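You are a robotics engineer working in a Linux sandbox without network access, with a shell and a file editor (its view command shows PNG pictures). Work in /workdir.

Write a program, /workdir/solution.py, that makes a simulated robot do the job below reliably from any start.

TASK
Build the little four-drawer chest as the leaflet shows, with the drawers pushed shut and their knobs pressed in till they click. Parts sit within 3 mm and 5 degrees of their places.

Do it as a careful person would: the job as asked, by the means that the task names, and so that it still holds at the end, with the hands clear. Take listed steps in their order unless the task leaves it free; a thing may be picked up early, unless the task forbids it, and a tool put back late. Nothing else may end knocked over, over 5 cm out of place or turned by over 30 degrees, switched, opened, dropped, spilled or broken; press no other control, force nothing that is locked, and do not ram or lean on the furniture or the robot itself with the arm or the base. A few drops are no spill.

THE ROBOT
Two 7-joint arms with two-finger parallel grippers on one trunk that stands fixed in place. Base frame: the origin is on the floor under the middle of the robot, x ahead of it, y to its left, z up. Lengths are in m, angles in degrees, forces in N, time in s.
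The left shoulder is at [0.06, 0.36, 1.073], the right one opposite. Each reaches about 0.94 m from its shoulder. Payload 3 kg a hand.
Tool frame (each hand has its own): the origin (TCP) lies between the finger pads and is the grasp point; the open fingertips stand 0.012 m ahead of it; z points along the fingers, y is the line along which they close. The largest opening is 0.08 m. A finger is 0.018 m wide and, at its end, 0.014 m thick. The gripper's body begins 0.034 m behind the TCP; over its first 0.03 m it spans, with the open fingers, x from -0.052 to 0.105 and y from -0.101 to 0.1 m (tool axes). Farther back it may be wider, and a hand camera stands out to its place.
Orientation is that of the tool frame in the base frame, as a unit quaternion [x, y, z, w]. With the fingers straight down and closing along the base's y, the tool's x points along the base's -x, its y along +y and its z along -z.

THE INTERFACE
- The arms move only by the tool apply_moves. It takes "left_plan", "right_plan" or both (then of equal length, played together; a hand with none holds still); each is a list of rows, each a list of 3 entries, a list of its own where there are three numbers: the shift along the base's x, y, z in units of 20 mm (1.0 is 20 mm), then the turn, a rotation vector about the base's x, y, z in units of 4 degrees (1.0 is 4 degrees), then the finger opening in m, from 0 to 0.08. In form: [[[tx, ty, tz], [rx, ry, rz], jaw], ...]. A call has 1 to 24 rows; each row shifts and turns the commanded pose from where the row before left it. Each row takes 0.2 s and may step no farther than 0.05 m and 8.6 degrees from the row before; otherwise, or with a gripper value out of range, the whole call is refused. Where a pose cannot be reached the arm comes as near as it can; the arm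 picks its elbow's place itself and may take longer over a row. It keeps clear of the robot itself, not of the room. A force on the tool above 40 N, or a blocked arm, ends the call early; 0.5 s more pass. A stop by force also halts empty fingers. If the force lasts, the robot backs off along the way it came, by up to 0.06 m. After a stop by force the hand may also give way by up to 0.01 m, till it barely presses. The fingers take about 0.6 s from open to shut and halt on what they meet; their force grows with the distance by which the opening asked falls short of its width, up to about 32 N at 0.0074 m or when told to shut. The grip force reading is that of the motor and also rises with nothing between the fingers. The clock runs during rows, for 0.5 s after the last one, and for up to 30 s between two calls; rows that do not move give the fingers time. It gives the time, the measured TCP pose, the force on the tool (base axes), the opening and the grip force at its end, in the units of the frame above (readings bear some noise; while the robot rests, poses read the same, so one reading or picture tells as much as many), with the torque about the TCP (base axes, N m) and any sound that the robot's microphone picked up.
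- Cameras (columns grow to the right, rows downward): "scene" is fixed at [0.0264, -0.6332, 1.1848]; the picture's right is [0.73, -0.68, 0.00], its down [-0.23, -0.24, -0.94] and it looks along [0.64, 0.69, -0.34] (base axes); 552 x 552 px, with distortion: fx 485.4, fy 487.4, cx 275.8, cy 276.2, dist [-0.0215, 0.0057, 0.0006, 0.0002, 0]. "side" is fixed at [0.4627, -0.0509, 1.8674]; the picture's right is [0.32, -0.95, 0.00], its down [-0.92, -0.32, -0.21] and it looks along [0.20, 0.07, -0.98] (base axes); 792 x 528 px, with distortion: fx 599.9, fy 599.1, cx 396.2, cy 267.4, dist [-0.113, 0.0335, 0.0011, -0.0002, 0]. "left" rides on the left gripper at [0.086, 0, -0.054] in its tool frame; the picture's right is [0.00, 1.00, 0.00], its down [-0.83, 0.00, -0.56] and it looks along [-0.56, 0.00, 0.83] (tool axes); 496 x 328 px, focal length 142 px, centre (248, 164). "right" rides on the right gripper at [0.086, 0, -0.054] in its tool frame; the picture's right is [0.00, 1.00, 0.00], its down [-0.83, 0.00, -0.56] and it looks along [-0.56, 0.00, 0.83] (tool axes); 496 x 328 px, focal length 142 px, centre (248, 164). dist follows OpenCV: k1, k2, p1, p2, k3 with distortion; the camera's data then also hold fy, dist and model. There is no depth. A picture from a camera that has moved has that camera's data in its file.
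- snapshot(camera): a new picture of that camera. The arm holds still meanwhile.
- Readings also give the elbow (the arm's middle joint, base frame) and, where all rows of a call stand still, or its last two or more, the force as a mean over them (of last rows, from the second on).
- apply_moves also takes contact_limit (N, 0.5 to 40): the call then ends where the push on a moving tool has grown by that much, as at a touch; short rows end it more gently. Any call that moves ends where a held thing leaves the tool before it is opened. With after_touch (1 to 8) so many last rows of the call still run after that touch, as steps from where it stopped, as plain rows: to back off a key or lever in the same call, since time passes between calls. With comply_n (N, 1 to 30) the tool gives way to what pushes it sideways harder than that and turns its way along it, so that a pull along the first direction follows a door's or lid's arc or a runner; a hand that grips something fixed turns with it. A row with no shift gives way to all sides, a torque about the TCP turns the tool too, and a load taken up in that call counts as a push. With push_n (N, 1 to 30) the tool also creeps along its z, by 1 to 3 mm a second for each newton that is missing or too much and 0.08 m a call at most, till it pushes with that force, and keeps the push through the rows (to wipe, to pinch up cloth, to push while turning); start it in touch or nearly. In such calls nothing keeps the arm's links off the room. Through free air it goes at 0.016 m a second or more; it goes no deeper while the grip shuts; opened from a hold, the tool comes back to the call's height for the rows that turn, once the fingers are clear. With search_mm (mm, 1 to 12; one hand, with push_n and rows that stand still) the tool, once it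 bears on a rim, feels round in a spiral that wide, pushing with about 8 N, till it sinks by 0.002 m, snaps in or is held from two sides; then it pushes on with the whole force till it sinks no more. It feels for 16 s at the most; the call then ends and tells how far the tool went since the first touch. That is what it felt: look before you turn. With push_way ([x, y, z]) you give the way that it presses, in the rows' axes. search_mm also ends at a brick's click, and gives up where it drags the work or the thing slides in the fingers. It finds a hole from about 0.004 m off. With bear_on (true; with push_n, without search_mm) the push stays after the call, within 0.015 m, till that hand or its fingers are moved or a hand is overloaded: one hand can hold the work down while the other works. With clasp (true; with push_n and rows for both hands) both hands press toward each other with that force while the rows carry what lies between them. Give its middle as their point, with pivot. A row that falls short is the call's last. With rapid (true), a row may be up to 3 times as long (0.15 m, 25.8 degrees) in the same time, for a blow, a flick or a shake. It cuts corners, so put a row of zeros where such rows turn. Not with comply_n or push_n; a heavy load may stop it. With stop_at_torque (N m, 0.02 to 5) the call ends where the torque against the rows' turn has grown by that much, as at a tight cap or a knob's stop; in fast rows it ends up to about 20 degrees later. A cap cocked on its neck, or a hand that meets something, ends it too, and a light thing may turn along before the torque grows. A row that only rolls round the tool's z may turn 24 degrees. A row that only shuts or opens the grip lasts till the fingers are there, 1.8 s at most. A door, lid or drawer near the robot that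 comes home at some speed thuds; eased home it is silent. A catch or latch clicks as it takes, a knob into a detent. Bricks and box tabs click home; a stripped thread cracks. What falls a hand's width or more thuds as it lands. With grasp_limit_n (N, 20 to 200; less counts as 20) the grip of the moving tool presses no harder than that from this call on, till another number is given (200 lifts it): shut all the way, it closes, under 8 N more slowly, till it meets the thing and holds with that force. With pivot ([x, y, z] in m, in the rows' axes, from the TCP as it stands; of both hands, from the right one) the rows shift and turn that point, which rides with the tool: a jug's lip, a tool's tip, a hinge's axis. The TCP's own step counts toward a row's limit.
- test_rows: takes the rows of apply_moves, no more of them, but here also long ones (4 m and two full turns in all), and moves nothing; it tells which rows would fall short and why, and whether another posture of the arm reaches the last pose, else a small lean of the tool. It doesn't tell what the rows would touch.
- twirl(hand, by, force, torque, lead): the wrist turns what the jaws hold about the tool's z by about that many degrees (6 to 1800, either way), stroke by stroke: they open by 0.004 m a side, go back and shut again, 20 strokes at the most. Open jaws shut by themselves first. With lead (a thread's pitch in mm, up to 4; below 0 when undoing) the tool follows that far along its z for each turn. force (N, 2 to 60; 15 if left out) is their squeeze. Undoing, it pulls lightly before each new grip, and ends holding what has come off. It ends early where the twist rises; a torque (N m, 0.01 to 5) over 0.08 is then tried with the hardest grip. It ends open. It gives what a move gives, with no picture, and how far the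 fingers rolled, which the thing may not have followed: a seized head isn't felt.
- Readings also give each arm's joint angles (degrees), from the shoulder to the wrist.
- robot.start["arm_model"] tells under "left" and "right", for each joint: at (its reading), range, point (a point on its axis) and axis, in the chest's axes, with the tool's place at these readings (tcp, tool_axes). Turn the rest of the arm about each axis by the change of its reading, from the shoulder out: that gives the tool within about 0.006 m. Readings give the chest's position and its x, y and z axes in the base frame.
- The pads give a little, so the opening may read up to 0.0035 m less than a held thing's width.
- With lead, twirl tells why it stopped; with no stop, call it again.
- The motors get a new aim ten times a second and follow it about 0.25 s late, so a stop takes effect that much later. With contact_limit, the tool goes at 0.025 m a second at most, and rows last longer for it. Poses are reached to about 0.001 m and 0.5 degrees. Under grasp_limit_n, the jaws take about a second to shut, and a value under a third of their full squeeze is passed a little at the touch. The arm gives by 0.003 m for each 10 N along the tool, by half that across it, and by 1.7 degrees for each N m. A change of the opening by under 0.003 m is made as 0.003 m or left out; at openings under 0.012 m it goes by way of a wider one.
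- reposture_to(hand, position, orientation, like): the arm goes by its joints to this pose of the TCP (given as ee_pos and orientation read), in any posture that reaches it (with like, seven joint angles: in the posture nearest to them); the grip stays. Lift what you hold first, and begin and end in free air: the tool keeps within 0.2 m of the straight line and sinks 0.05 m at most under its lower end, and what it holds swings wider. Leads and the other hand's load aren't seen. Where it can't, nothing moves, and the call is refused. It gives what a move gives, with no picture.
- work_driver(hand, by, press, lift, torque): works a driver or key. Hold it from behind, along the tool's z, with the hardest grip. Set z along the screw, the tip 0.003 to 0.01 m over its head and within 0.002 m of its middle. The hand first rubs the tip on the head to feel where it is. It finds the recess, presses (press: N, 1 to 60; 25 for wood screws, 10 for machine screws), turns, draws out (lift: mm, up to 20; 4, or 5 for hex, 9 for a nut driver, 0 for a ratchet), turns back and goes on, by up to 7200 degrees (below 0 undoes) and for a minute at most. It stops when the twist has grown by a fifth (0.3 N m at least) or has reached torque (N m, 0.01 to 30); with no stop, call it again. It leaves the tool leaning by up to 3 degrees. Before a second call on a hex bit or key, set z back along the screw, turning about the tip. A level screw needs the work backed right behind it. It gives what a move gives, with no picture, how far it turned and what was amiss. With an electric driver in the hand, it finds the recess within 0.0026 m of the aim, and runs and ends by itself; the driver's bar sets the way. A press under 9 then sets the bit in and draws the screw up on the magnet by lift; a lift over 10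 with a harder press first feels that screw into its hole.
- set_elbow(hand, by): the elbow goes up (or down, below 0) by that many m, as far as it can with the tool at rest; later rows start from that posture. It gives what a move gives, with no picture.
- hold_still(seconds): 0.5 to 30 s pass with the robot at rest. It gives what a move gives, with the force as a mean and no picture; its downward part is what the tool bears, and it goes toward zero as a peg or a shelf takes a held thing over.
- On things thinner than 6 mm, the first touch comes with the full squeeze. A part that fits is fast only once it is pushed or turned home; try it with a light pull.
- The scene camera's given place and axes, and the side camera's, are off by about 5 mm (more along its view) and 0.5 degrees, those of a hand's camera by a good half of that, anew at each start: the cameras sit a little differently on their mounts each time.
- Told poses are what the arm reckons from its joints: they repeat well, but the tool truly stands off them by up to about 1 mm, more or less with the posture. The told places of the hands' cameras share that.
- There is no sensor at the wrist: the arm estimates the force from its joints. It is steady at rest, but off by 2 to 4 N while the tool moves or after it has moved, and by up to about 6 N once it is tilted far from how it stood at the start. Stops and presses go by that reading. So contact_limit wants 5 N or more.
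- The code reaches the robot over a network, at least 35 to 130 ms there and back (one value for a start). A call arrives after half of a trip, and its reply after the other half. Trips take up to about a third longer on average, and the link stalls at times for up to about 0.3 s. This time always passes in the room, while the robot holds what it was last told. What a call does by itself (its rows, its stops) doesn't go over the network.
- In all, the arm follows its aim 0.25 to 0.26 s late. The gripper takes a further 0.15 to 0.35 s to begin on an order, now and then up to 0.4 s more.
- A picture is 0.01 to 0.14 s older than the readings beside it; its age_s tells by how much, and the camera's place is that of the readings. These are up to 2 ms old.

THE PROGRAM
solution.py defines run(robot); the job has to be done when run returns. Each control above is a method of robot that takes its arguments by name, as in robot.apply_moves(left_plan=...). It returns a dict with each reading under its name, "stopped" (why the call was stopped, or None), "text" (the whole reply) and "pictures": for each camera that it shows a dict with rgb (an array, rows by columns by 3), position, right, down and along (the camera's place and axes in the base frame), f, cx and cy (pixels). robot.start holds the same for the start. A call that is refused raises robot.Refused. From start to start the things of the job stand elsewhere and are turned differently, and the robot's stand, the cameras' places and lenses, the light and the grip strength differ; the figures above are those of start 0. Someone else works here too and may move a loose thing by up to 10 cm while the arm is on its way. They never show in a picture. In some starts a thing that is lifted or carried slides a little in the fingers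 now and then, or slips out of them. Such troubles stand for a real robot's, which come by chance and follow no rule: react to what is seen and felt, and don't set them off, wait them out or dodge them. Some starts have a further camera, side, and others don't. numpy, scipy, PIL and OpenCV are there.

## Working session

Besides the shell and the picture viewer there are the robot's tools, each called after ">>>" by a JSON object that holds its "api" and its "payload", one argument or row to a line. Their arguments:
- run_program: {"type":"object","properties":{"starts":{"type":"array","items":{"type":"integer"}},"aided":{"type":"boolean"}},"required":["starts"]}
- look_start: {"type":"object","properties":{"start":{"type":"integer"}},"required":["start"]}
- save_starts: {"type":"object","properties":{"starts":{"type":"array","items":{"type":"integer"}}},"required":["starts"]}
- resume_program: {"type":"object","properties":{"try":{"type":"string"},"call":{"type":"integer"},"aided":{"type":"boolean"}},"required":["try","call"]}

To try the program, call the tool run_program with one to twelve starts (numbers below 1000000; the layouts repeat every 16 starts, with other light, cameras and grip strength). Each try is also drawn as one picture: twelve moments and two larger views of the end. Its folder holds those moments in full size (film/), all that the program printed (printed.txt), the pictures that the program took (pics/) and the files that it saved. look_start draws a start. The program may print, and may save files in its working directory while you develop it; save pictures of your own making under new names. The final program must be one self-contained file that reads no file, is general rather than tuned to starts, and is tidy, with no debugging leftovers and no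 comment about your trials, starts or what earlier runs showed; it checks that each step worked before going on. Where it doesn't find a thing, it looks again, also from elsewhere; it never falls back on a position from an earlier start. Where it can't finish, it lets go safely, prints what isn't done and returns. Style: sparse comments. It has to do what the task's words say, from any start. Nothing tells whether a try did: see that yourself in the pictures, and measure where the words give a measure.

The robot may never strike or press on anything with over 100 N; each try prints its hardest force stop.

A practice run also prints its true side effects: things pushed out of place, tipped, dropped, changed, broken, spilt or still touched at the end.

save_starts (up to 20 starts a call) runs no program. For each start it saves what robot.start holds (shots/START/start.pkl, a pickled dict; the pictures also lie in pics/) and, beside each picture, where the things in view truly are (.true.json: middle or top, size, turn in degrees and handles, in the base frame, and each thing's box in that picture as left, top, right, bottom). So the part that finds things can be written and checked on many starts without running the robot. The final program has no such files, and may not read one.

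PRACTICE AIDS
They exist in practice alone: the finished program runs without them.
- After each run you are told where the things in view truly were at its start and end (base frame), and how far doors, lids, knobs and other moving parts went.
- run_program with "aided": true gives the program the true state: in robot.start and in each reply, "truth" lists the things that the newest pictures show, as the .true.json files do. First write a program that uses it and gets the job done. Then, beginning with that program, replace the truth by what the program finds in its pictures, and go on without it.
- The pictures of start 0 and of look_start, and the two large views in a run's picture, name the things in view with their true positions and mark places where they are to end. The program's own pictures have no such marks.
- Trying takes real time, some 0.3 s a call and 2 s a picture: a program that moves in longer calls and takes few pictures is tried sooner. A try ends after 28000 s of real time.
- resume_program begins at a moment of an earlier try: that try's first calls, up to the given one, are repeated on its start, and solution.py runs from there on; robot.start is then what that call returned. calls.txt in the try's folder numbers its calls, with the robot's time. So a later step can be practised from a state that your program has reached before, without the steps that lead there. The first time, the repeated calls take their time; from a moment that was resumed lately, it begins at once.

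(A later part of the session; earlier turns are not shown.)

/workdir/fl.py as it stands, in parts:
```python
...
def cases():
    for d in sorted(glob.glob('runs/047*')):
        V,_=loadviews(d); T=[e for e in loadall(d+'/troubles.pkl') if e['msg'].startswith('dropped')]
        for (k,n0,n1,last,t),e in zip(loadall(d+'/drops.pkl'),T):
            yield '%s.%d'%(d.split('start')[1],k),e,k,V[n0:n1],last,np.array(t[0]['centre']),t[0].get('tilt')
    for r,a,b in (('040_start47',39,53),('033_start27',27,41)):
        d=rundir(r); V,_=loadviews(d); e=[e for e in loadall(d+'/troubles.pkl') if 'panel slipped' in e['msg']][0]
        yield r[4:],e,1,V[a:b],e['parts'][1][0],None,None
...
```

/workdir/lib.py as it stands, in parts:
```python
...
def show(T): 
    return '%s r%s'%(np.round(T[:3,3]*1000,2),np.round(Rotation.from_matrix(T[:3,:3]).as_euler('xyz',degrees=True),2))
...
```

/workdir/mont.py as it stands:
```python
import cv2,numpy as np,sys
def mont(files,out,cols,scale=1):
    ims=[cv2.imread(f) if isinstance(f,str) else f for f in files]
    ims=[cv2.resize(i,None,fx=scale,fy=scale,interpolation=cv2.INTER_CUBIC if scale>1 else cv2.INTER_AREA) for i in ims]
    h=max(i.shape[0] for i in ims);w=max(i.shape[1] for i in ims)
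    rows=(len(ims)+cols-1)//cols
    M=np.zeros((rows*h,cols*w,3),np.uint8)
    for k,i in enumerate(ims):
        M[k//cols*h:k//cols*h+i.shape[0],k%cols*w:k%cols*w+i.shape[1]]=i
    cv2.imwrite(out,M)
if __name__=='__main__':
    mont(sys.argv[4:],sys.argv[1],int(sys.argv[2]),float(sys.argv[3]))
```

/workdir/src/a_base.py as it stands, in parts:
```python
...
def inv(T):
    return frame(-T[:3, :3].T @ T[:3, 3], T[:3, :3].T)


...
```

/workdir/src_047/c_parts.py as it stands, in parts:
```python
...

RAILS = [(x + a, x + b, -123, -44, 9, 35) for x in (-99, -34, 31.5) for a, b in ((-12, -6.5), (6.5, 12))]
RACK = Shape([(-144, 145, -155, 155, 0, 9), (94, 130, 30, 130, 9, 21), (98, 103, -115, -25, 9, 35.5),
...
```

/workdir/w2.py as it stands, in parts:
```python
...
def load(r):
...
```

```bash
cd /workdir; cat src/h_mover.py; cat f6.py x2.py x0.py
```

```text
# ---------------------------------------------------------------- moving among the things

REST_POSTURE = np.radians([0, -6, 0, 130, 0, 55, 0])
HAND_BODY = [(-24, 24, -105, 105, -106, -33), (-55, -20, -19, 19, -83, -39), (20, 90, -15, 15, -101, -60),
             (74, 96, -14, 14, -62, -45), (80, 107, -14, 14, -80, -57), (-48, 48, -48, 48, -230, -106)]


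@functools.lru_cache(None)
def hand_shape(jaw_mm):
    j = jaw_mm / 2
    finger = [(-9, 9, j, j + 14.5, -6, 12.4), (-10.5, 10.5, j + 2, j + 20, -14, -6), (-11, 11, j + 6, j + 26, -36, -14)]
    return Shape(finger + [(a, b, -d, -c, e, f) for a, b, c, d, e, f in finger] + HAND_BODY, step=4)


def hand_at(T, jaw):
    return Thing("hand", hand_shape(round(jaw / MM)), T)


def clear(poses, jaw, things, margin=MM, held=None):
    """Whether the hand, and what it holds, keeps off the things at all these poses."""
    movers = [hand_at(np.eye(4), jaw)] + [held] * bool(held)
    return not any(touch(m.shape, T @ m.pose, t.shape, t.pose, margin) for T in poses for m in movers for t in things)


def stretch(arm, T):
    """How far the wrist is from the shoulder with the tool at T."""
    return np.linalg.norm(move(T, (0, 0, -0.21)) - arm.chain.shoulder)


def in_range(arm, poses):
    return all(stretch(arm, T) < 0.81 for T in poses)


class Mover:
    """Picks arms, postures and routes. An option is (arm, the tool poses it has to follow, a note for the caller)."""

    def __init__(self, robot):
        self.robot, self.world = robot, World()
        self.arms = make_arms(robot, self.world.bench)
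        self.steadying = None

    def obstacles(self, arm, *but):
        other = arm.other
        return self.world.obstacles(*but) + [hand_at(other.pose, other.jaw)] * (other is self.steadying)

    def nearest_arms(self, *poses):
        return sorted(self.arms, key=lambda arm: max(np.linalg.norm(T[:3, 3] - arm.chain.shoulder) for T in poses))

    def home(self, arm):
        heading, (x, y, _) = yaw_of(self.world.bench.pose), arm.chain.shoulder
        return flat(x, y, self.world.level + 0.33, heading) @ tool_at((0.35, 0, 0.02), 0)

    def aloft(self, arm, T):
        """A pose over T that has room for a change of posture: high, off the leaflet and not too near the shoulder."""
        bench = self.world.bench.pose
        x, y, _ = move(inv(bench), T[:3, 3])
        if arm.other is self.steadying:
            y = (y + move(inv(bench), self.home(arm)[:3, 3])[1]) / 2
        poses = [frame(move(bench, (x, y, 0.32)), T[:3, :3]) for x in np.arange(min(x, 0.1), 0.2, 0.02)]
        return next((pose for pose in poses if stretch(arm, pose) > 0.27), poses[-1])

    def routes(self, arm, B):
        """Ways to B that keep clear of things: across at the level of either end, or as little above it as may be."""
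        A, things, jaw = arm.pose, self.obstacles(arm), max(arm.jaw, arm.width)
        d, levels = between(A, B), sorted((A[2, 3], B[2, 3]), reverse=True)
        inward, along = self.world.bench.pose[:3, :2].T
        bends = [inward * (inward @ d[:3]), along * (along @ d[:3]), d[:3] / 2 - 0.08 * inward]
        halves = [np.r_[bend, d[3:] / 2] for bend in bends]
        if apart(A, B)[1] > 170:
            halves += [np.r_[bend, d[3:] / 2 - np.pi * unit(d[3:])] for bend in [d[:3] / 2] + bends]
        for margin, low in itertools.product((0.011, 0.002, 0), levels[:1 + int(abs(d[2]) > 0.03)]):
            vias = [[]] + [[nudged(A, half)] for half in halves]
            for z in np.arange(low, max(low + 0.01, self.world.level + 0.42), 0.012):
                if not vias or z > low + 0.01 and not clear([at_height(A, z), at_height(B, z)], jaw, things, 0):
                    break
                blocked = []
                for via in vias:
                    legs = [at_height(T, z) for T in [A, *via, B]]
                    checked = [A] * int(z < A[2, 3]) + legs + [B] * int(z < B[2, 3])
                    if clear(sampled(checked, 0.015, 8), jaw, things, margin, arm.held):
                        yield legs + [B]
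                    else:
                        blocked.append(via)
                vias = blocked

    def route(self, arm, B, may_strain=True):
        """A way to B that the arm can follow, if possible with ease."""
        strained = []
        for way in self.routes(arm, B):
            if self.ease(arm, [arm.pose] + way, arm.joints[None])[0] <= 0:
                strained.append(way)
            elif arm.can_follow(*way):
                return way
        return next((way for way in strained if may_strain and arm.can_follow(*way)), None)

    def try_travel(self, arm, T, jaw=None, may_strain=True):
        way = self.route(arm, T, may_strain)
        if way:
            arm.go(*way, pace=0.03 if arm.held else 0.045, jaw=jaw)
        off, angle = apart(arm.pose, T)
        return off < 0.006 and angle < 3

    def travel(self, arm, T):
        if not (self.try_travel(arm, T) or self.try_travel(arm, T)):
            raise Trouble(f"the {arm.hand} hand did not get to its place")

    def retire(self, arm):
        home = self.home(arm)
        if arm is not self.steadying and apart(arm.pose, home)[0] > 0.03:
            arm.raise_elbow()
            if not self.try_travel(arm, home, may_strain=False) and not arm.held:
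                self.reposture(arm, home, REST_POSTURE)

    def leave_chest(self):
        if self.steadying:
            arm, self.steadying = self.steadying, None
            arm.shift(UP * 0.04, 0.008)
            self.retire(arm)

    def swing_up(self, arm):
        """Lifts the hand by turning the whole arm about its shoulder, which no limit of the wrist can hinder."""
        shoulder, way = arm.chain.shoulder, [arm.pose]
        axis = unit(np.cross(arm.pose[:3, 3] - shoulder, UP))
        step = frame(shoulder, Rotation.from_rotvec(0.06 * axis).as_matrix()) @ frame(-shoulder)
        while way[-1][2, 3] < self.world.level + 0.26 and len(way) < 20:
            way.append(step @ way[-1])
        if clear(way, arm.width, self.obstacles(arm), 0.005) and arm.can_follow(*way):
            return not arm.go(*way)["stopped"]

    def reposture(self, arm, T, like):
        here, home = arm.pose, self.home(arm)[:3, 3]
        places = (home, (home + here[:3, 3]) / 2 + 0.07 * UP)
        starts = [self.aloft(arm, here)] + [frame(p, here[:3, :3]) for p in places]
        try:
            if any(self.try_travel(arm, start, may_strain=False) for start in starts) or self.swing_up(arm):
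                leeway = arm.leeway(np.linspace(arm.joints, like, 9))
                return leeway.min() >= min(0, leeway[0]) and bool(arm.reposture(T, like))
        except Trouble:
            return False

    def ease(self, arm, poses, q):
        """For each posture at the first pose: its least margin, in degrees, while it follows the poses."""
        things = self.world.obstacles(self.world.leaflet)
        worst = np.full(len(q), 25.0)
        for T in sampled(poses, 0.08, 20)[1:] or poses:
            alive = worst > 0
            if not alive.any():
                break
            q = q.copy()
            q[alive], reached, joints = arm.chain.solve(T, q[alive], 5)
            forearm = np.linspace(joints[:, 3], joints[:, 5], 4, axis=1)
            room = np.min([t.shape.distance(move(inv(t.pose), forearm)) for t in things], (0, 2)) - 0.07
            elbow = np.min([joints[:, 3, 2] - arm.chain.shoulder[2] + 0.06, 0.115 - arm.chain.swing(joints),
                            arm.leeway(q[alive]) - 0.01], 0)
            twist = 75 - np.degrees(np.abs(q[alive, 2]))
            worst[alive] = np.min([worst[alive], arm.chain.margin(q[alive]), twist, room * 500, elbow * 200], 0) * reached
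        return worst

    def postures(self, arm, poses):
        """Postures at the first pose from which the arm can follow the poses, the easiest first."""
        if not in_range(arm, poses):
            return []
        seeds = np.random.default_rng(0).uniform(*arm.chain.limits.T, (32, 7)) * (0.3, 0.5, 0.2, 1, 1, 0.8, 1)
        seeds[:, 0] += np.arctan2(*(poses[0][:2, 3] - arm.chain.shoulder[:2])[::-1])
        q, reached, _ = arm.chain.solve(poses[0], seeds, 30)
        q = q[reached & (np.abs(q[:, 2]) < 1.2)]
        ease = self.ease(arm, poses[:1] + poses, q)
        kept = []
        for i in np.argsort(10 * np.abs(q[:, 2]) + 2 * np.abs(q[:, 4]) - ease):
            if ease[i] > 3 and all(np.abs(q[i] - other).max() > 0.5 for other in kept):
                kept.append(q[i])
        return kept

    def can_do(self, arm, poses):
        way = self.route(arm, poses[0])
        onward = poses[1:2] if arm.other.held else poses[1:]  # a hand that hands something over is gone by then
        return way is not None and arm.can_follow(*way, *onward)

    def choose(self, options):
        """The first option that its arm can follow, after a change of posture if need be; None if there is none."""
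        later = []
        for arm in set(self.arms) - {self.steadying}:
            arm.raise_elbow()
        for option in options:
            arm, poses, _ = option
            if not in_range(arm, poses):
                continue
            levels = (max(arm.pose[2, 3], self.world.level + 0.18), poses[0][2, 3] + 0.03)
            ways = ([arm.pose, at_height(arm.pose, z), at_height(poses[0], z)] + poses for z in levels)
            if any(self.ease(arm, way, arm.joints[None])[0] > 3 for way in ways):
                self.retire(arm.other)
                if self.can_do(arm, poses):
                    return option
            later.append(option)
            if len(later) % 6 == 0 and (option := self.choose_posture(later[-6:])):
                return option
        return self.choose_posture(later[len(later) // 6 * 6:])

    def choose_posture(self, options):
        for option in options:
            arm, poses, _ = option
            high = self.aloft(arm, poses[0])
            for q in [] if arm.held else self.postures(arm, [high] + poses)[:2]:
                self.retire(arm.other)
                if self.reposture(arm, high, q) and self.can_do(arm, poses):
                    return option
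"""mock righting of the fallen panels found in the drop runs"""
from mock import *
import mock,fl
res={**pickle.load(open('/tmp/res0.pkl','rb')),**pickle.load(open('/tmp/res1.pkl','rb'))}
mock.Job=MockJob
for i,(name,e,k,views,last,c,tilt) in enumerate(fl.cases()):
    if i%2!=int(sys.argv[1]) or len(sys.argv)>2 and name not in sys.argv[2:]: continue
    n=int(name.replace('start','').split('.')[0])%16
    f=Fake(n); f.start.update({k:v for k,v in e['state'].items() if k!='pictures'})
    for h in HANDS: f.q[h]=np.radians(f.start[h+'_joint angles']); f.T[h]=frame(f.start[h+'_ee_pos'],Rotation.from_quat(f.start[h+'_orientation']).as_matrix())
    chest=frame(f.start['chest position'],np.array(f.start['chest axes']).T); f.ch={h:Chain(f.start['arm_model'][h],chest) for h in HANDS}
    j=MockJob(f); W=setworld(j.world,e); part=W.parts[k]; part.pose=res[name]; t=time.time()
    for p in W.panels[:k-1]:
        if not p.fitted and name not in('7.2','0.2','0.3'): W.attach(p,p.seat)
    for a in j.arms: a.aim=a.pose
    sd=j.set_down
    def set_down(arm,pose,*a): print('[%s]'%show(inv(W.bench.pose)@pose),end=' '); sd(arm,pose,*a)
    j.set_down=set_down
    print(name,tilt,end=': ')
    if len(sys.argv)>2:
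        o=[]
        for g in RIB_GRIPS:
            T=taking(part,g); P=sampled([T,backed(T,0.045),raised(backed(T,0.045),0.08)],0.015,9)
            if T[2,2]<0: o.append('%.0f%s'%(np.degrees(np.arccos(-T[2,2])),''.join(t.name[:2] for t in W.obstacles() if not clear(P,g.jaw,[t]))))
        print(o)
        ch=j.choose
        def choose(options):
            options=list(itertools.islice(options,30)); print('\n options',len(options),[(o[0].hand[0],[len(j.postures(o[0],o[1][:m])) for m in (2,4,5,6)]) for o in options[:8]],end=' '); r=ch(options); print(r is not None); return r
        j.choose=choose
    try: j.fit_panel(part); print('OK',end=' ')
    except Trouble as x: print('FAIL',x,end=' ')
    print('%.0fs'%(time.time()-t),flush=True)
import time, traceback
def note(x):
    with open('trace.txt','a') as f: f.write('# %s\n'%x)
_attempt=Job.attempt
def _att(self,step,*a):
    note('# '+step.__name__)
    _attempt(self,step,*a)
    print('%s%.0f'%(step.__name__[4:7],self.arms[0].state['time_s']),end=' ')
Job.attempt=_att
_T=Trouble.__init__
def _t(self,m,*a):
    _T(self,m,*a); note('TROUBLE '+m); job=_JOB[0]; W=job.world
    e=dict(msg=m,state={k:v for k,v in job.arms[0].state.items() if k!='pictures'},bench=W.bench.pose,leaflet=(W.leaflet.shape.boxes,W.leaflet.pose),rack=W.rack.pose,board=W.board.pose,
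           parts=[(p.pose,p.hand,p.fitted,p.seat) for p in W.parts],station=job.station,steadying=job.steadying and job.steadying.hand,eyes=[a.eye.pose for a in job.arms],jaws=[a.jaw for a in job.arms],nviews=_N[0])
    with open('troubles.pkl','ab') as f: pickle.dump(e,f)
_JOB=[None]; _J=Job.__init__
def _j(self,r): _J(self,r); _JOB[0]=self
Job.__init__=_j
Trouble.__init__=_t
def _event(job,kind,view,thing,before):
    W=job.world
    e=dict(kind=kind,n=view.n,i=W.parts.index(thing),before=before,after=thing.pose,match=thing.match,eye=view.eye.pose,rack=W.rack.pose,board=W.board.pose,
           parts=[(p.pose,p.hand,p.fitted,p.seat) for p in W.parts],truth=view.truth,t=job.arms[0].state['time_s'])
    with open('events.pkl','ab') as f: pickle.dump(e,f)
def _err(view,thing):
    if not view.truth: return ''
    c=move(view.placed(thing),(PLINTH if thing.name=='plinth' else thing.shape).middle)
    d=min((np.array(t['centre'])-c for t in view.truth if 'centre' in t and (thing.name.split()[0] in t['name'])),key=np.linalg.norm,default=np.ones(3))
    return ' TRUE%s'%np.round(d*1e3,1)
_sight=Seer.sight
def _s(self,view,thing,*a,**k):
    b=thing.pose
    try: d=_sight(self,view,thing,*a,**k)
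    finally:
        note('sight v%d %s m%.2f %s%s'%(view.n,thing.name,thing.match,show(thing.pose),_err(view,thing))); _event(self,'sight',view,thing,b)
    return d
Seer.sight=_s
_sh=Seer.sight_held
def _s2(self,view,part):
    b=part.pose; _sh(self,view,part); arm=self.arms[HANDS.index(part.hand)]
    note('held v%d %s m%.2f off %s%s'%(view.n,part.name,part.match,show(arm.grip_used.pose@part.pose),_err(view,part))); _event(self,'held',view,part,b)
Seer.sight_held=_s2
_V2=View.__init__; _N=[0]; _TRUTH=[None]
def _num(self,*a,**k):
    _V2(self,*a,**k); self.n=_N[0]; _N[0]+=1; self.truth=_TRUTH[0]
View.__init__=_num
_cf=Arm.can_follow
def _c(self,*poses):
    chain=(self.aim,)+poses; rows=[self.row(between(A,B)) for A,B in zip(chain,poses)]
    try: text=self.robot.test_rows(**{self.hand+'_plan':rows})['text']
    except self.robot.Refused as e: note('refused %s'%e); return False
    if 'fall short' in text: note('test %s n%d %s'%(self.hand[0],len(rows),text[:110].replace('\n',' ')))
    return 'fall short' not in text
Arm.can_follow=_c
_ro=Mover.route
def _r(self,arm,B,*a):
    w=_ro(self,arm,B,*a)
    if w is None: note('noroute %s %s'%(arm.hand[0],show(B)))
    return w
Mover.route=_r
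_run=run
def run(robot):
    class Spy:
        def __getattr__(s,k): return getattr(robot,k)
        def snapshot(s,**k):
            r=robot.snapshot(**k); _TRUTH[0]=r.get('truth'); return r
    try: _run(Spy())
    except Exception: print(traceback.format_exc()[-900:])

# deliberate drops of panels on their way, to see how they lie
_lower=Handler.lower
def _drop(self,arm,seat,depth,corner=None):
    part=arm.held; W=self.world; k=W.panels.index(part); rng=np.random.default_rng(int(abs(W.bench.pose[1,3])*1e7))
    if k<rng.integers(3): return _lower(self,arm,seat,depth,corner)
    rng=np.random.default_rng(int(abs(arm.pose[1,3])*1e7))
    way=self.route(arm,self.tool_for(arm,W.chest.pose@raised(seat,depth+0.018))); steps=arm.steps(way,0.03)
    z=np.cumsum([s[2] for s in steps]); first=int(z.argmax()); last=max(i for i,s in enumerate(steps) if np.hypot(*s[:2])>0.002)
    n=int(rng.integers(first,last)); rows=[arm.row(s) for s in steps[:n]]; arm.jaw=0.02; rows+=[arm.row(s) for s in steps[n:n+4]]
    arm.held=None
    for i in range(0,len(rows),24): arm.call('apply_moves',**{arm.hand+'_plan':rows[i:i+24]})
    part.pose,part.hand=arm.pose@part.pose,None; last=part.pose; part.pose=None; arm.rest(4); arm.shift(UP*0.05)
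    n0=_N[0]; x,y,_=move(inv(W.bench.pose),last[:3,3]); x=np.clip(x,0.05,0.22)
    views=self.views_from([(x,y,0.19,h,10) for h in (-60,0,60)])+self.views_from(SURVEY[:7])
    try: raise Trouble('dropped %d %d %d'%(k+1,n0,_N[0]))
    except Trouble: pass
    t=[t for v in views for t in v.truth if t['name']==part.name][-1:]
    with open('drops.pkl','ab') as f: pickle.dump((k+1,n0,_N[0],last,t),f)
    print(part.name,'at',np.round(last[:3,3]*1e3),[(a['centre'],a['yaw'],a.get('tilt')) for a in t])
Handler.lower=_drop
def _stop(self,seat): raise SystemExit
def _b(self):
    self.attempt(self.find_bench); self.attempt(self.survey); self.choose_station(); self.attempt(self.bring_plinth)
    for panel in self.world.panels: self.fit_panel(panel)
Job.build=_b
import time, traceback
def note(x):
    with open('trace.txt','a') as f: f.write('# %s\n'%x)
_attempt=Job.attempt
def _att(self,step,*a):
    note('# '+step.__name__)
    _attempt(self,step,*a)
    print('%s%.0f'%(step.__name__[4:7],self.arms[0].state['time_s']),end=' ')
Job.attempt=_att
_T=Trouble.__init__
def _t(self,m,*a):
    _T(self,m,*a); note('TROUBLE '+m); job=_JOB[0]; W=job.world
    e=dict(msg=m,state={k:v for k,v in job.arms[0].state.items() if k!='pictures'},bench=W.bench.pose,leaflet=(W.leaflet.shape.boxes,W.leaflet.pose),rack=W.rack.pose,board=W.board.pose,
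           parts=[(p.pose,p.hand,p.fitted,p.seat) for p in W.parts],station=job.station,steadying=job.steadying and job.steadying.hand,eyes=[a.eye.pose for a in job.arms],jaws=[a.jaw for a in job.arms],nviews=_N[0])
    with open('troubles.pkl','ab') as f: pickle.dump(e,f)
_JOB=[None]; _J=Job.__init__
def _j(self,r): _J(self,r); _JOB[0]=self
Job.__init__=_j
Trouble.__init__=_t
def _event(job,kind,view,thing,before):
    W=job.world
    e=dict(kind=kind,n=view.n,i=W.parts.index(thing),before=before,after=thing.pose,match=thing.match,eye=view.eye.pose,rack=W.rack.pose,board=W.board.pose,
           parts=[(p.pose,p.hand,p.fitted,p.seat) for p in W.parts],truth=view.truth,t=job.arms[0].state['time_s'])
    with open('events.pkl','ab') as f: pickle.dump(e,f)
def _err(view,thing):
    if not view.truth: return ''
    c=move(view.placed(thing),(PLINTH if thing.name=='plinth' else thing.shape).middle)
    d=min((np.array(t['centre'])-c for t in view.truth if 'centre' in t and (thing.name.split()[0] in t['name'])),key=np.linalg.norm,default=np.ones(3))
    return ' TRUE%s'%np.round(d*1e3,1)
_sight=Seer.sight
def _s(self,view,thing,*a,**k):
    b=thing.pose
    try: d=_sight(self,view,thing,*a,**k)
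    finally:
        note('sight v%d %s m%.2f %s%s'%(view.n,thing.name,thing.match,show(thing.pose),_err(view,thing))); _event(self,'sight',view,thing,b)
    return d
Seer.sight=_s
_sh=Seer.sight_held
def _s2(self,view,part):
    b=part.pose; _sh(self,view,part); arm=self.arms[HANDS.index(part.hand)]
    note('held v%d %s m%.2f off %s%s'%(view.n,part.name,part.match,show(arm.grip_used.pose@part.pose),_err(view,part))); _event(self,'held',view,part,b)
Seer.sight_held=_s2
_V2=View.__init__; _N=[0]; _TRUTH=[None]
def _num(self,*a,**k):
    _V2(self,*a,**k); self.n=_N[0]; _N[0]+=1; self.truth=_TRUTH[0]
View.__init__=_num
_cf=Arm.can_follow
def _c(self,*poses):
    chain=(self.aim,)+poses; rows=[self.row(between(A,B)) for A,B in zip(chain,poses)]
    try: text=self.robot.test_rows(**{self.hand+'_plan':rows})['text']
    except self.robot.Refused as e: note('refused %s'%e); return False
    if 'fall short' in text: note('test %s n%d %s'%(self.hand[0],len(rows),text[:110].replace('\n',' ')))
    return 'fall short' not in text
Arm.can_follow=_c
_ro=Mover.route
def _r(self,arm,B,*a):
    w=_ro(self,arm,B,*a)
    if w is None: note('noroute %s %s'%(arm.hand[0],show(B)))
    return w
Mover.route=_r
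_run=run
def run(robot):
    class Spy:
        def __getattr__(s,k): return getattr(robot,k)
        def snapshot(s,**k):
            r=robot.snapshot(**k); _TRUTH[0]=r.get('truth'); return r
    try: _run(Spy())
    except Exception: print(traceback.format_exc()[-900:])
```

```bash
cd /workdir; export OMP_NUM_THREADS=1; sed -i 's/RAILS = \[(x + a, x + b, -123, -44, 9, 35)/RAILS = [(x + a, x + b, -123, -44, 9, 21)/' src/b_shapes.py; grep -n "^RAILS" src/b_shapes.py; cat mall.sh q12.py; cat mock.py | head -120
```

```text
export OMP_NUM_THREADS=1; cd /workdir; (python3 mock.py 0 1 2 3 4 5 6 7 > /tmp/m0.txt 2>&1 &  python3 mock.py 8 9 10 11 12 13 14 15 > /tmp/m1.txt 2>&1; wait); cat /tmp/m0.txt /tmp/m1.txt | sed 's/L:left L:righ L:midd L:back/PANELS/; s/R:knob R:knob R:knob R:knob/KNOBS/; s/ station([0-9 ]*) 0.[0-9]s//; s/hold(-*0 42 t0)/H/g' | cut -c1-400 | head -60
"""replay survey: level"""
from lib import *
import sys,time
from multiprocessing import Pool
def prep(d):
    V,eyes=loadviews(d); n0=min(loadall(d+'/events.pkl')[0]['n'],15); W=World()
    for v in V[:2]: calibrate_on_fingers(v)
    level=1.073-0.29; mat=find_mat(V[:4],level); W.bench.pose=find_mat(V[:4],bench_height(V[:4],mat))
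    return W,V[4:n0],eyes
def one(d):
    W,V,eyes=prep(d); z0=W.level; t=time.time()
    ok=W.find_fixtures(V); z1=W.level
    if not ok: return d[-11:]+' no fixtures'
    lost=W.take_stock(V,list(eyes.values()))
    return '%s n%d mat %.1f fix %.1f stock %.1f  match %.2f lost %d  %.0fs'%(d[-11:],len(V),z0*1e3,z1*1e3,W.level*1e3,np.mean([p.match for p in W.parts]),len(lost),time.time()-t)
if __name__=='__main__':
    ds=[d for r in sys.argv[1:] for d in sorted(glob.glob('/workdir/runs/%s*'%r)) if glob.glob(d+'/events.pkl')]
    for l in Pool(2).imap(one,ds): print(l,flush=True)
"""kinematic mock: perfect perception, own IK. python3 mock.py starts..."""
from lib import *
import sys,time
from tab2 import truth
class Refused(Exception): pass
class Fake:
    Refused=Refused
    def __init__(s,n):
        s.start=pickle.load(open(f'shots/{n}/start.pkl','rb')); st=s.start
        chest=frame(st['chest position'],np.array(st['chest axes']).T)
        s.ch={h:Chain(st['arm_model'][h],chest) for h in HANDS}; s.q={h:np.radians(st[h+'_joint angles']) for h in HANDS}
        s.T={h:frame(st[h+'_ee_pos'],Rotation.from_quat(st[h+'_orientation']).as_matrix()) for h in HANDS}; s.w={h:0.08 for h in HANDS}; s.t=0; s.log=[]; s.rep=0
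    def follow(s,h,plan,fine):
        T,q=s.T[h],s.q[h][None]; ok=True
        for r in plan:
            B=nudged(T,np.r_[np.array(r[0])*0.02,np.radians(r[1])*4])
            if fine: assert np.linalg.norm(r[0])<=2.5001 and np.linalg.norm(r[1])<=2.1501,r
            for X in sampled([T,B],0.05,12)[1:]:
                q,re_,_=s.ch[h].solve(X,q,5)
                if not re_[0] or s.ch[h].margin(q)[0]<8: q,re_,_=s.ch[h].solve(X,q,40)
                ok&=bool(re_[0])
            T=B
        return T,q[0],ok
    def reply(s,text=''):
        d={'stopped':None,'text':text,'time_s':s.t}
        for h in HANDS: d.update({h+'_ee_pos':s.T[h][:3,3],h+'_orientation':Rotation.from_matrix(s.T[h][:3,:3]).as_quat(),h+'_joint angles':np.degrees(s.q[h]),h+'_gripper_width':s.w[h]})
        return d
    def apply_moves(s,**k):
        h='left' if 'left_plan' in k else 'right'; plan=k[h+'_plan']; assert 0<len(plan)<=24
        if 'contact_limit' in k and s.stop: plan=[[list(np.array(r[0])*s.stop),r[1],r[2]] for r in plan]
        s.T[h],s.q[h],ok=s.follow(h,plan,True); s.t+=0.2*len(plan)+0.6
        if not ok: print('   !short',h,show(s.T[h]),np.degrees(s.q[h]).round())
        s.w[h]=max(plan[-1][2],s.width.get(h,0))
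        return s.reply('heard: snap' if k.get('push_n',0)>=12 else '')
    width={}; stop=None
    def test_rows(s,**k):
        h='left' if 'left_plan' in k else 'right'; assert len(k[h+'_plan'])<=24
        return {'text':'' if s.follow(h,k[h+'_plan'],False)[2] else 'fall short'}
    def set_elbow(s,hand,by):
        q=s.q[hand].copy(); q[2]*=0.3; q2,ok,_=s.ch[hand].solve(s.T[hand],q[None],30)
        if ok[0]: s.q[hand]=q2[0]
        return s.reply()
    def reposture_to(s,hand,position,orientation,like):
        T=frame(position,Rotation.from_quat(orientation).as_matrix()); q,ok,_=s.ch[hand].solve(T,np.radians([like]),40)
        if not ok[0]: raise Refused()
        s.T[hand],s.q[hand]=T,q[0]; s.t+=4; s.rep+=1
        return s.reply()
def layout(n):
    th=truth_things(truth(n%16)+truth(n%16+16) if n%16<6 else truth(n%16)); W={}
    for t in th:
        if not any(apart(t.pose,o.pose)[0]<0.004 for o in W.get(t.shape,[])): W.setdefault(t.shape,[]).append(t)
    return W
EDGE={3,7,8,9,11,13,15}
class MockJob(Job):
    def find_bench(s):
        w=s.world; L=layout(s.n); Rb=turn('z',-45 if s.n%16==1 else 0)
        w.rack.pose=L[BACK][0].pose@inv(w.panels[3].home)
        ds=L[DRAWER]; M=ds[0].pose; M=min(ds,key=lambda t:(inv(M)@t.pose)[0,3]).pose; w.board.pose=M@inv(w.drawers[0].home)
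        y=move(inv(Rb),(w.rack.pose[:3,3]+w.board.pose[:3,3])/2)[1]
        w.bench.pose=Rb@frame((0.595 if s.n%16 in EDGE else 0.545,y,0.74))
        w.leaflet.shape=Shape(np.array([((0.35 if s.n%16 in EDGE else 0.385)+0.3*z,0.6,-0.4,0.4,z,z+0.03) for z in np.arange(0,0.3,0.03)])/MM,step=12)
    def survey(s):
        s.views_from(SURVEY); w=s.world; L=layout(s.n); w.leaflet.pose=w.bench.pose
        for p in w.parts:
            if p.holder: p.pose=p.holder.pose@p.home
        w.chest.pose=L[PLINTH][0].pose; w.top.pose=L[TOP][0].pose
        ds=[frame(t.pose[:3,3]) for t in L[DOWEL]]
        if len(ds)<2: ds.append(w.rack.pose@mm(112,0,9))
        for d,T in zip(w.dowels,ds): d.pose=T
    def sight(s,*a,**k): return 0
    def search(s,p): pass
    def sight_held(s,*a): pass
    def choose_station(s):
        t=time.time(); super().choose_station(); X=inv(s.world.bench.pose)@s.station@inv(FACING); s.note('station(%.0f %.0f %.0f) %.1fs'%(X[0,3]*1e3,X[1,3]*1e3,yaw_of(X),time.time()-t))
    def note(s,x): print(x,end=' ',flush=True)
    def grasp(s,arm,part,grip):
        s.note('%s:%s%s'%(arm.hand[0].upper(),part.name[:4],'*'*s.robot.rep)); s.robot.rep=0
        g=arm.grip
        def gg(j):
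            s.robot.width={arm.hand:grip.width} if j==0 else {}; arm.grip=g; return g(j)
        arm.grip=gg; super().grasp(arm,part,grip)
    def release(s,arm,away): s.robot.width={}; super().release(arm,away)
    def tamp(s,*a): pass
    def triangulate(s,arm,v,d):
        r=super().triangulate(arm,v,d); s.note('t%.0f%s'%(np.degrees(np.arccos(min(1,-arm.pose[2,2]))),'' if r else 'NOTRI'))
    def strokes(s,path):
        s.note('stroke(%d)'%len(path)); return super().strokes(path)
    def set_down(s,*a): s.note("down"); super().set_down(*a)
    def steady_chest(s):
        if not s.steadying:
            super().steady_chest(); X=inv(s.world.chest.pose)@s.steadying.pose; s.note('hold(%.0f %.0f t%.0f)'%(X[0,3]*1e3,X[1,3]*1e3,np.degrees(np.arccos(min(1,-X[2,2])))))
Arm.look=lambda s:None
fit=locate=lambda *a,**k:None
import lib; lib.fit=lib.locate=fit; lib.misfit=lambda *a:0; World.slot_contrast=lambda *a:1
if __name__=='__main__':
  for n in map(int,sys.argv[1:]):
    t=time.time(); print('==',n,end=' '); f=Fake(n); j=MockJob(f); j.n=n
    try: j.build(); j.withdraw()
    except Trouble as e: print('TROUBLE',e,end=' ')
    print('| sim %.0f real %.0f'%(f.t,time.time()-t))
```

```bash
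cd /workdir; cat src/f_arm.py; cat lib.py fl.py
```

```text
# ---------------------------------------------------------------- arms

OPEN = 0.08
DOWN = np.diag([-1.0, 1.0, -1.0, 1.0])
NICHE = (-0.59, 0.51)  # the bench's y at which an arm's joints meet the walls


class Trouble(Exception):
    """A step went wrong; missing is the part that has to be looked for again, if any."""

    def __init__(self, message, missing=None):
        super().__init__(message)
        self.missing = missing


def tool_at(p, heading, tilt=0, flip=False):
    """Fingers down, leaning by tilt toward heading; the camera is behind them, or ahead if flipped."""
    return frame(p) @ turn("z", heading) @ turn("y", -tilt) @ turn("z", 180 * flip) @ DOWN


def raised(T, dz):
    return shifted(T, UP * dz)


def at_height(T, z):
    return raised(T, z - T[2, 3])


def sampled(poses, length, degrees):
    """The poses with more of them in between, at most so far apart."""
    dense = [poses[0]]
    for A, B in zip(poses, poses[1:]):
        off, angle = apart(A, B)
        count, d = int(np.ceil(max(off / length, angle / degrees))), between(A, B)
        dense += [nudged(A, d * (i + 1) / count) for i in range(count)]
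    return dense


class Arm:
    def __init__(self, robot, hand, state, bench):
        self.robot, self.hand, self.state, self.bench = robot, hand, state, bench
        chest = frame(state["chest position"], np.array(state["chest axes"]).T)
        self.chain = Chain(state["arm_model"][hand], chest)
        self.eye = Eye(hand)
        self.jaw = OPEN
        self.other = self.held = self.grip_used = None
        self.clicks = 0
        self.aim = self.pose

    def reading(self, name):
        return np.array(self.state[f"{self.hand}_{name}"])

    @property
    def pose(self):
        return frame(self.reading("ee_pos"), Rotation.from_quat(self.reading("orientation")).as_matrix())

    @property
    def force(self):
        return self.reading("wrist_force")

    @property
    def width(self):
        return float(self.reading("gripper_width"))

    @property
    def joints(self):
        return np.radians(self.reading("joint angles"))

    def call(self, control, **arguments):
        try:
            reply = getattr(self.robot, control)(**arguments)
        except self.robot.Refused as refusal:
            self.aim = self.pose
            raise Trouble(f"the robot refused a move: {refusal}")
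        self.state.update(reply)
        off, angle = apart(self.aim, self.pose)
        if reply["stopped"] or "push_n" in arguments or off > 1.3 * MM or angle > 0.7:
            self.aim = self.pose
        self.clicks += bool(re.search("heard:.*(snap|click)", reply["text"]))
        if self.held and ("left the tool" in (reply["stopped"] or "") or self.width < 2 * MM):
            part, self.held = self.held, None
            part.pose, part.hand = self.pose @ part.pose, None
            raise Trouble(f"the {part.name} slipped out of the fingers", part)
        return reply

    def row(self, step):
        return [[float(v) / 0.02 for v in step[:3]], [float(v) / 4 for v in np.degrees(step[3:])], float(self.jaw)]

    def leeway(self, q):
        """For postures (n, 7): how far the arm is from the walls."""
        y = move(inv(self.bench.pose), self.chain.forward(q)[2][:, 2:])[..., 1]
        return np.minimum(y - NICHE[0], NICHE[1] - y).min(1)

    def safe_rows(self, steps):
        """How many of the steps can be played without the elbow drifting to a wall."""
        q, T, doubt = self.joints[None], self.aim, 0
        for count, step in enumerate(steps):
            if step.any():
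                T, before = nudged(T, step), self.leeway(q)[0]
                q = self.chain.solve(T, q, 3)[0]
                doubt += np.linalg.norm(step * (1, 1, 1, 0.25, 0.25, 0.25)) * (0.1 if self.chain.margin(q)[0] > 12 else 0.6)
                if self.leeway(q)[0] < min(doubt, before - 0.5 * MM):
                    return count
        return len(steps)

    def play(self, steps, **options):
        steps, start = steps or [np.zeros(6)], self.aim
        while steps:
            count = self.safe_rows(steps[:24])
            if count < min(3, len(steps)):
                self.call("set_elbow", hand=self.hand, by=0.25)
                count = self.safe_rows(steps[:24])
            if not count:
                raise Trouble(f"the {self.hand} elbow is too near the wall")
            rows, steps = steps[:count], steps[count:]
            self.aim = functools.reduce(nudged, rows, self.aim)
            reply = self.call("apply_moves", **{self.hand + "_plan": [self.row(step) for step in rows]}, **options)
            if reply["stopped"]:
                break
        if apart(start, self.aim)[0] > 0.03:
            self.aim = nudged(self.aim, between(self.aim, self.pose) / 2)
        return reply

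    def steps(self, poses, pace):
        """Eased steps through the poses, each at most pace long."""
        steps, here = [], self.aim
        for T in poses:
            d, here = between(here, T), T
            size = max(np.linalg.norm(d[:3]) / pace, np.degrees(np.linalg.norm(d[3:])) / 8)
            if size < 1e-3 and len(poses) > 1:
                continue
            share = np.ones(max(1, int(np.ceil(size))))
            if len(share) > 1:
                share = np.r_[0.35, share[1:], 0.65, 0.25]
            steps += [d * s for s in share / share.sum()] + [np.zeros(6)] * int(size > 1)
        return steps

    def go(self, *poses, pace=0.04, jaw=None, **options):
        if jaw is not None:
            self.jaw = jaw
        for way in (poses, poses[-1:]):
            reply = self.play(self.steps(way, pace), **options)
            off, angle = apart(self.pose, poses[-1])
            if reply["stopped"] or off > 0.01 or off < 1.3 * MM and angle < 0.7:
                break
        return reply

    def shift(self, d, pace=0.015, **options):
        rows = max(1, int(np.ceil(np.linalg.norm(d) / pace)))
        return self.play([np.r_[d / rows, 0, 0, 0]] * rows, **options)

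    def feel(self, d, limit=6):
        """Moves by d unless the hand touches something first; tells whether it did."""
        return bool(self.shift(d, 0.005, contact_limit=limit)["stopped"])

    def press(self, way, force, rows=4, **options):
        self.rest(rows, push_n=force, push_way=[float(v) for v in way], **options)

    def rest(self, rows=2, **options):
        return self.play([np.zeros(6)] * rows, **options)

    def grip(self, jaw, **options):
        self.jaw = jaw
        self.rest(1, **options)
        return self.width

    def look(self):
        picture = self.robot.snapshot(camera=self.hand)["pictures"][self.hand]
        return View(picture, self.eye, self.width, self.other.pose)

    def raise_elbow(self):
        """Brings the elbow back up if it has drifted to one side."""
        if self.chain.swing(self.chain.forward(self.joints[None])[2])[0] > 0.09:
            self.call("set_elbow", hand=self.hand, by=0.25)

    def can_follow(self, *poses):
        chain = (self.aim,) + poses
        rows = [self.row(between(A, B)) for A, B in zip(chain, poses)]
        try:
            return "fall short" not in self.robot.test_rows(**{self.hand + "_plan": rows})["text"]
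        except self.robot.Refused:
            return False

    def reposture(self, T, like):
        return self.call("reposture_to", hand=self.hand, position=T[:3, 3].tolist(),
                         orientation=Rotation.from_matrix(T[:3, :3]).as_quat().tolist(), like=np.degrees(like).tolist())


def make_arms(robot, bench):
    state = dict(robot.start)
    left, right = (Arm(robot, hand, state, bench) for hand in HANDS)
    left.other, right.other = right, left
    return left, right

import glob,pickle,json
exec(''.join(open(f).read() for f in sorted(glob.glob('/workdir/src/[a-z]_*.py'))))
from mont import mont
def overlay(v,things,scale=3,crop=None,scene=(),dots=True):
    im=np.clip(255*(v.rgb[:,:,::-1]/255.)**0.75,0,255).astype(np.uint8)
    im=cv2.resize(im,None,fx=scale,fy=scale,interpolation=cv2.INTER_CUBIC)
    allp=[]
    for t in things:
        if t.pose is None: continue
        P,px,n,l,_=v.edges(t,list(things)+list(scene),crowd=0)
        allp.append(px)
        if dots:
            for p in px: cv2.circle(im,tuple(np.round(((p+0.5)*scale-0.5)*16).astype(int)),12,(255,255,0),-1,cv2.LINE_AA,4)
    if crop=='auto':
        a=np.vstack(allp); crop=(max(0,a[:,0].min()-8),a[:,0].max()+8,max(0,a[:,1].min()-8),a[:,1].max()+8) if len(a) else None
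    if crop: im=im[int(crop[2]*scale):int(crop[3]*scale),int(crop[0]*scale):int(crop[1]*scale)]
    return np.ascontiguousarray(im[::-1,::-1])
def truth_things(truth):
    out=[]
    for t in [t for t in truth if 'foot_top_z' in t]:
        x,y,z=t['centre']; T=flat(x,y,t['foot_top_z'][0],t['yaw']); n=t['name']
        m={'chest plinth':(PLINTH,mm(0,0,0)),'left side panel':(LEFT_SIDE,mm(-3,0,0)),'right side panel':(RIGHT_SIDE,mm(3,0,0)),'middle panel':(MIDDLE,mm(0,0,0)),'back panel':(BACK,mm(0,0,0)),'dowel':(DOWEL,mm(0,0,0)),'chest top':(TOP,mm(0,0,0)),'small drawer':(DRAWER,mm(0,0,0)),'drawer knob':(KNOB,mm(0,0,10))}
        if n in m: out.append(Thing(n,m[n][0],T@m[n][1]))
    return out
def show(T): 
    return '%s r%s'%(np.round(T[:3,3]*1000,2),np.round(Rotation.from_matrix(T[:3,:3]).as_euler('xyz',degrees=True),2))
def loadlog(f):
    log=pickle.load(open(f,'rb')); eyes={h:Eye(h) for h in HANDS}
    views=[View(p,eyes[h],r[h+'_gripper_width']) for h,r,p,t in log]
    return log,eyes,views
np.set_printoptions(suppress=True,linewidth=160)
def loadfit(run):
    log,eyes,views=loadlog(run+'/log.pkl')
    th=truth_things(max([l[3] for l in log],key=len))
    E,Ps=pickle.load(open(run+'/fit.pkl','rb'))
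    for h in eyes: eyes[h].pose=E[h]
    for t,P in zip(th,Ps): t.pose=P
    return views,th
def fuse(pairs,ax,val,ur,vr,res=0.1,grid=5,dmax=0.2,scene=(),gamma=0.7):
    """pairs (view,thing); plane axis ax = val (mm) in the part's frame"""
    us=np.arange(ur[0],ur[1],res);vs=np.arange(vr[1],vr[0],-res)
    a,b=[i for i in range(3) if i!=ax]
    P=np.zeros((len(vs),len(us),3));P[...,a]=us[None];P[...,b]=vs[:,None];P[...,ax]=val
    S=np.zeros((len(vs),len(us),3));W=np.zeros((len(vs),len(us),1))+1e-9
    for v,t in pairs:
        T=v.placed(t); X=move(T,P*MM); d=X.mean((0,1))-v.camera[:3,3]; D=np.linalg.norm(d)
        if D>dmax: continue
        c=abs(T[:3,ax]@d/D)
        Xs=X[::5,::5]; m=v.sees(Xs.reshape(-1,3),scene).reshape(Xs.shape[:2])
        m=cv2.resize(m.astype(np.float32),X.shape[1::-1])[...,None]*(c/D**2)**3
        im=v.sample(v.project(X)); S+=im*m; W+=m
    im=np.clip(255*(np.clip(S/W,0,255)/255)**gamma,0,255).astype(np.uint8)[...,::-1].copy()
    for g in np.arange(np.ceil(ur[0]/grid),ur[1]/grid)*grid:
        x=int(round((g-ur[0])/res)); cv2.putText(im,str(int(g)),(x-8,12),0,0.35,(0,255,255))
        for h in np.arange(np.ceil(vr[0]/grid),vr[1]/grid)*grid: cv2.circle(im,(x,int(round((vr[1]-h)/res))),1,(255,255,0),-1)
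    for h in np.arange(np.ceil(vr[0]/grid),vr[1]/grid)*grid: cv2.putText(im,str(int(h)),(0,int(round((vr[1]-h)/res))+4),0,0.35,(0,255,255))
    return im
def loadpic(f,eye,jaw=0.08):
    d=json.load(open(f[:-4]+'.json')); d['rgb']=cv2.imread(f)[:,:,::-1]
    return View(d,eye,jaw)
def loadviews(run):
    out=[];eyes={h:Eye(h) for h in HANDS}
    with open(run+'/views.pkl','rb') as f:
        while 1:
            try: h,d,jaw,o,E=pickle.load(f)
            except EOFError: break
            out.append(View(d,eyes[h],jaw,o)); out[-1].then=E
    return out,eyes
def loadall(f):
    out=[]
    with open(f,'rb') as fh:
        while 1:
            try: out.append(pickle.load(fh))
            except EOFError: return out
def rundir(r): return sorted(glob.glob('/workdir/runs/%s*'%r))[0]
def setworld(W,e):
    W.rack.pose,W.board.pose=e['rack'],e['board']
    if 'bench' in e:
        W.bench.pose=e['bench']; W.leaflet.shape=Shape(e['leaflet'][0].reshape(-1,6)/MM,step=12); W.leaflet.pose=e['leaflet'][1]
    for p,(pose,hand,fitted,seat) in zip(W.parts,e['parts']):
        if fitted: W.attach(p,seat)
        p.pose,p.hand=pose,hand
    return W
def job_from(run,i,start=None):
    import mock
    e=loadall(rundir(run)+'/troubles.pkl')[i]; n=int(rundir(run).split('start')[-1])%16
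    f=mock.Fake(n); f.start.update({k:v for k,v in e['state'].items() if k!='pictures'}); 
    for h in HANDS: f.q[h]=np.radians(f.start[h+'_joint angles']); f.T[h]=frame(f.start[h+'_ee_pos'],Rotation.from_quat(f.start[h+'_orientation']).as_matrix())
    chest=frame(f.start['chest position'],np.array(f.start['chest axes']).T); f.ch={h:Chain(f.start['arm_model'][h],chest) for h in HANDS}
    j=Job(f); setworld(j.world,e); j.station=e['station']
    for a,jaw,E in zip(j.arms,e['jaws'],e['eyes']):
        a.jaw=jaw; a.eye.pose=E; a.held=next((p for p in j.world.parts if p.hand==a.hand),None)
        if e['steadying']==a.hand: j.steadying=a
    return j
"""cases of fallen parts"""
from lib import *
def cases():
    for d in sorted(glob.glob('runs/047*')):
        V,_=loadviews(d); T=[e for e in loadall(d+'/troubles.pkl') if e['msg'].startswith('dropped')]
        for (k,n0,n1,last,t),e in zip(loadall(d+'/drops.pkl'),T):
            yield '%s.%d'%(d.split('start')[1],k),e,k,V[n0:n1],last,np.array(t[0]['centre']),t[0].get('tilt')
    for r,a,b in (('040_start47',39,53),('033_start27',27,41)):
        d=rundir(r); V,_=loadviews(d); e=[e for e in loadall(d+'/troubles.pkl') if 'panel slipped' in e['msg']][0]
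        yield r[4:],e,1,V[a:b],e['parts'][1][0],None,None
def world_of(e,views):
    W=setworld(World(),e)
    for v in views: v.eye.pose=v.then
    return W
```

```bash
cd /workdir; export OMP_NUM_THREADS=1; python3 q12.py 045 046; (python3 f6.py 0 > /tmp/a0.txt 2>&1 & python3 f6.py 1 > /tmp/a1.txt 2>&1; wait); cat /tmp/a0.txt /tmp/a1.txt | cut -c1-250
```

```text
045_start48 n11 mat 741.0 fix 739.9 stock 739.7  match 0.77 lost 0  24s
045_start51 n11 mat 741.0 fix 739.8 stock 739.3  match 0.72 lost 0  24s
045_start52 n11 mat 741.0 fix 739.3 stock 738.9  match 0.76 lost 1  24s
045_start55 n11 mat 745.0 fix 739.9 stock 739.7  match 0.75 lost 0  25s
045_start62 n11 mat 745.0 fix 739.4 stock 739.5  match 0.73 lost 0  24s
046_start55 n11 mat 745.0 fix 739.8 stock 740.2  match 0.74 lost 0  25s
046_start56 n11 mat 745.0 fix 739.8 stock 739.8  match 0.69 lost 0  25s
046_start57 n11 mat 745.0 fix 740.1 stock 740.4  match 0.74 lost 0  24s
046_start61 n11 mat 745.0 fix 739.8 stock 739.4  match 0.71 lost 0  23s
0.1 90: FAIL no way to fit the left side panel 0s
0.3 0: L:midd OK 0s
12.3 37: FAIL no way to fit the middle panel 1s
14.3 74: FAIL no way to fit the middle panel 1s
2.2 17: FAIL no way to fit the right side panel 0s
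2.4 90: R:back* OK 1s
7.2 0: L:righ OK 0s
7.4 99: FAIL no way to fit the back panel 0s
9.4 36: FAIL no way to fit the back panel 0s
start27 None: FAIL no way to fit the left side panel 0s
0.2 0: L:righ OK 1s
0.4 85: FAIL no way to fit the back panel 0s
14.2 0: R:righ OK 0s
14.4 0: L:back OK 0s
2.3 90: FAIL no way to fit the middle panel 1s
7.1 56: R:left L:left OK 1s
7.3 73: FAIL no way to fit the middle panel 1s
9.3 0: L:midd OK 1s
start47 None: FAIL no way to fit the left side panel 3s
```

```bash
cd /workdir; export OMP_NUM_THREADS=1; python3 f6.py 0 14.3 start27 0.1 | cut -c1-900; python3 f6.py 1 7.3 start47 2.3| cut -c1-900; python3 - <<'E'
from lib import *
import fl
res={**pickle.load(open('/tmp/res0.pkl','rb')),**pickle.load(open('/tmp/res1.pkl','rb'))}
for name,e,k,views,last,c,tilt in fl.cases():
    if name in('14.3','7.3','start27','start47','0.1','2.3','7.1'): print(name,show(inv(e['bench'])@res[name]),'rack',show(inv(e['rack'])@res[name]), (res[name][:3,0]).round(2))
E
```

```text
0.1 90: ['12', '12', '12', '12', '1', '1', '1', '1', '28', '28', '28', '28']

 options 0 [] False

 options 0 [] False
FAIL no way to fit the left side panel 0s
14.3 74: ['21ra', '19ra', '21ra', '19ra', '16ra', '16ra', '16ra', '16ra', '33ra', '31ra', '33ra', '31ra']

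 options 0 [] False

 options 0 [] False
FAIL no way to fit the middle panel 1s
start27 None: ['9', '33le', '9', '33', '21', '21', '21', '21', '7', '49bele', '7', '49le']

 options 0 [] False

 options 0 [] False
FAIL no way to fit the left side panel 0s
2.3 90: ['12raba', '12ba', '12raba', '12ba', '0raba', '0ba', '0raba', '0ba', '28raba', '28ba', '28raba', '28ba']

 options 0 [] False

 options 0 [] False
FAIL no way to fit the middle panel 1s
7.3 73: ['21raba', '21raba', '21raba', '21raba', '17ra', '17ra', '17ra', '17ra', '33raba', '32raba', '33raba', '32raba']

 options 0 [] False

 options 0 [] False
FAIL no way to fit the middle panel 1s
start47 None: ['15ba', '15', '15ba', '15', '9ba', '9', '9ba', '9', '30ba', '29', '30ba', '29']

 options 0 [] False

 options 4 [('l', [2, 2, 0, 0]), ('l', [2, 2, 0, 0]), ('l', [2, 2, 0, 0]), ('l', [2, 2, 0, 0])] False
FAIL no way to fit the left side panel 4s
0.1 [136.98  69.18  27.04] r[ 14.56  88.73 -76.52] rack [203.54 -25.67  27.04] r[14.56 88.73 15.61] [ 0.01 -0.02 -1.  ]
14.3 [ 91.89 264.79  17.56] r[  3.94 -73.91 -92.97] rack [ 13.65 -77.15  17.56] r[  3.94 -73.91  -3.54] [-0.01 -0.28  0.96]
2.3 [114.99 202.14  26.42] r[-13.29 -89.65 -74.28] rack [ 65.94 -59.8   26.42] r[-13.29 -89.65  15.39] [ 0.   -0.01  1.  ]
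7.1 [161.74  84.09  25.24] r[  5.55 -55.49 -95.05] rack [196.5   -6.5   25.24] r[  5.55 -55.49  -4.92] [-0.05 -0.56  0.82]
7.3 [ 88.29 297.43  16.33] r[  1.01  72.64 -88.88] rack [-16.69 -80.4   16.33] r[ 1.01 72.64  1.24] [ 0.01 -0.3  -0.95]
start47 [160.5   64.31  27.88] r[  2.07 -80.66 -92.08] rack [212.54   4.25  27.88] r[  2.07 -80.66  -1.09] [-0.01 -0.16  0.99]
start27 [249.04 103.19  23.45] r[-86.46  69.16 166.39] rack [168.57  78.29  23.45] r[ -86.46   69.16 -106.04] [-0.35  0.08 -0.93]
```

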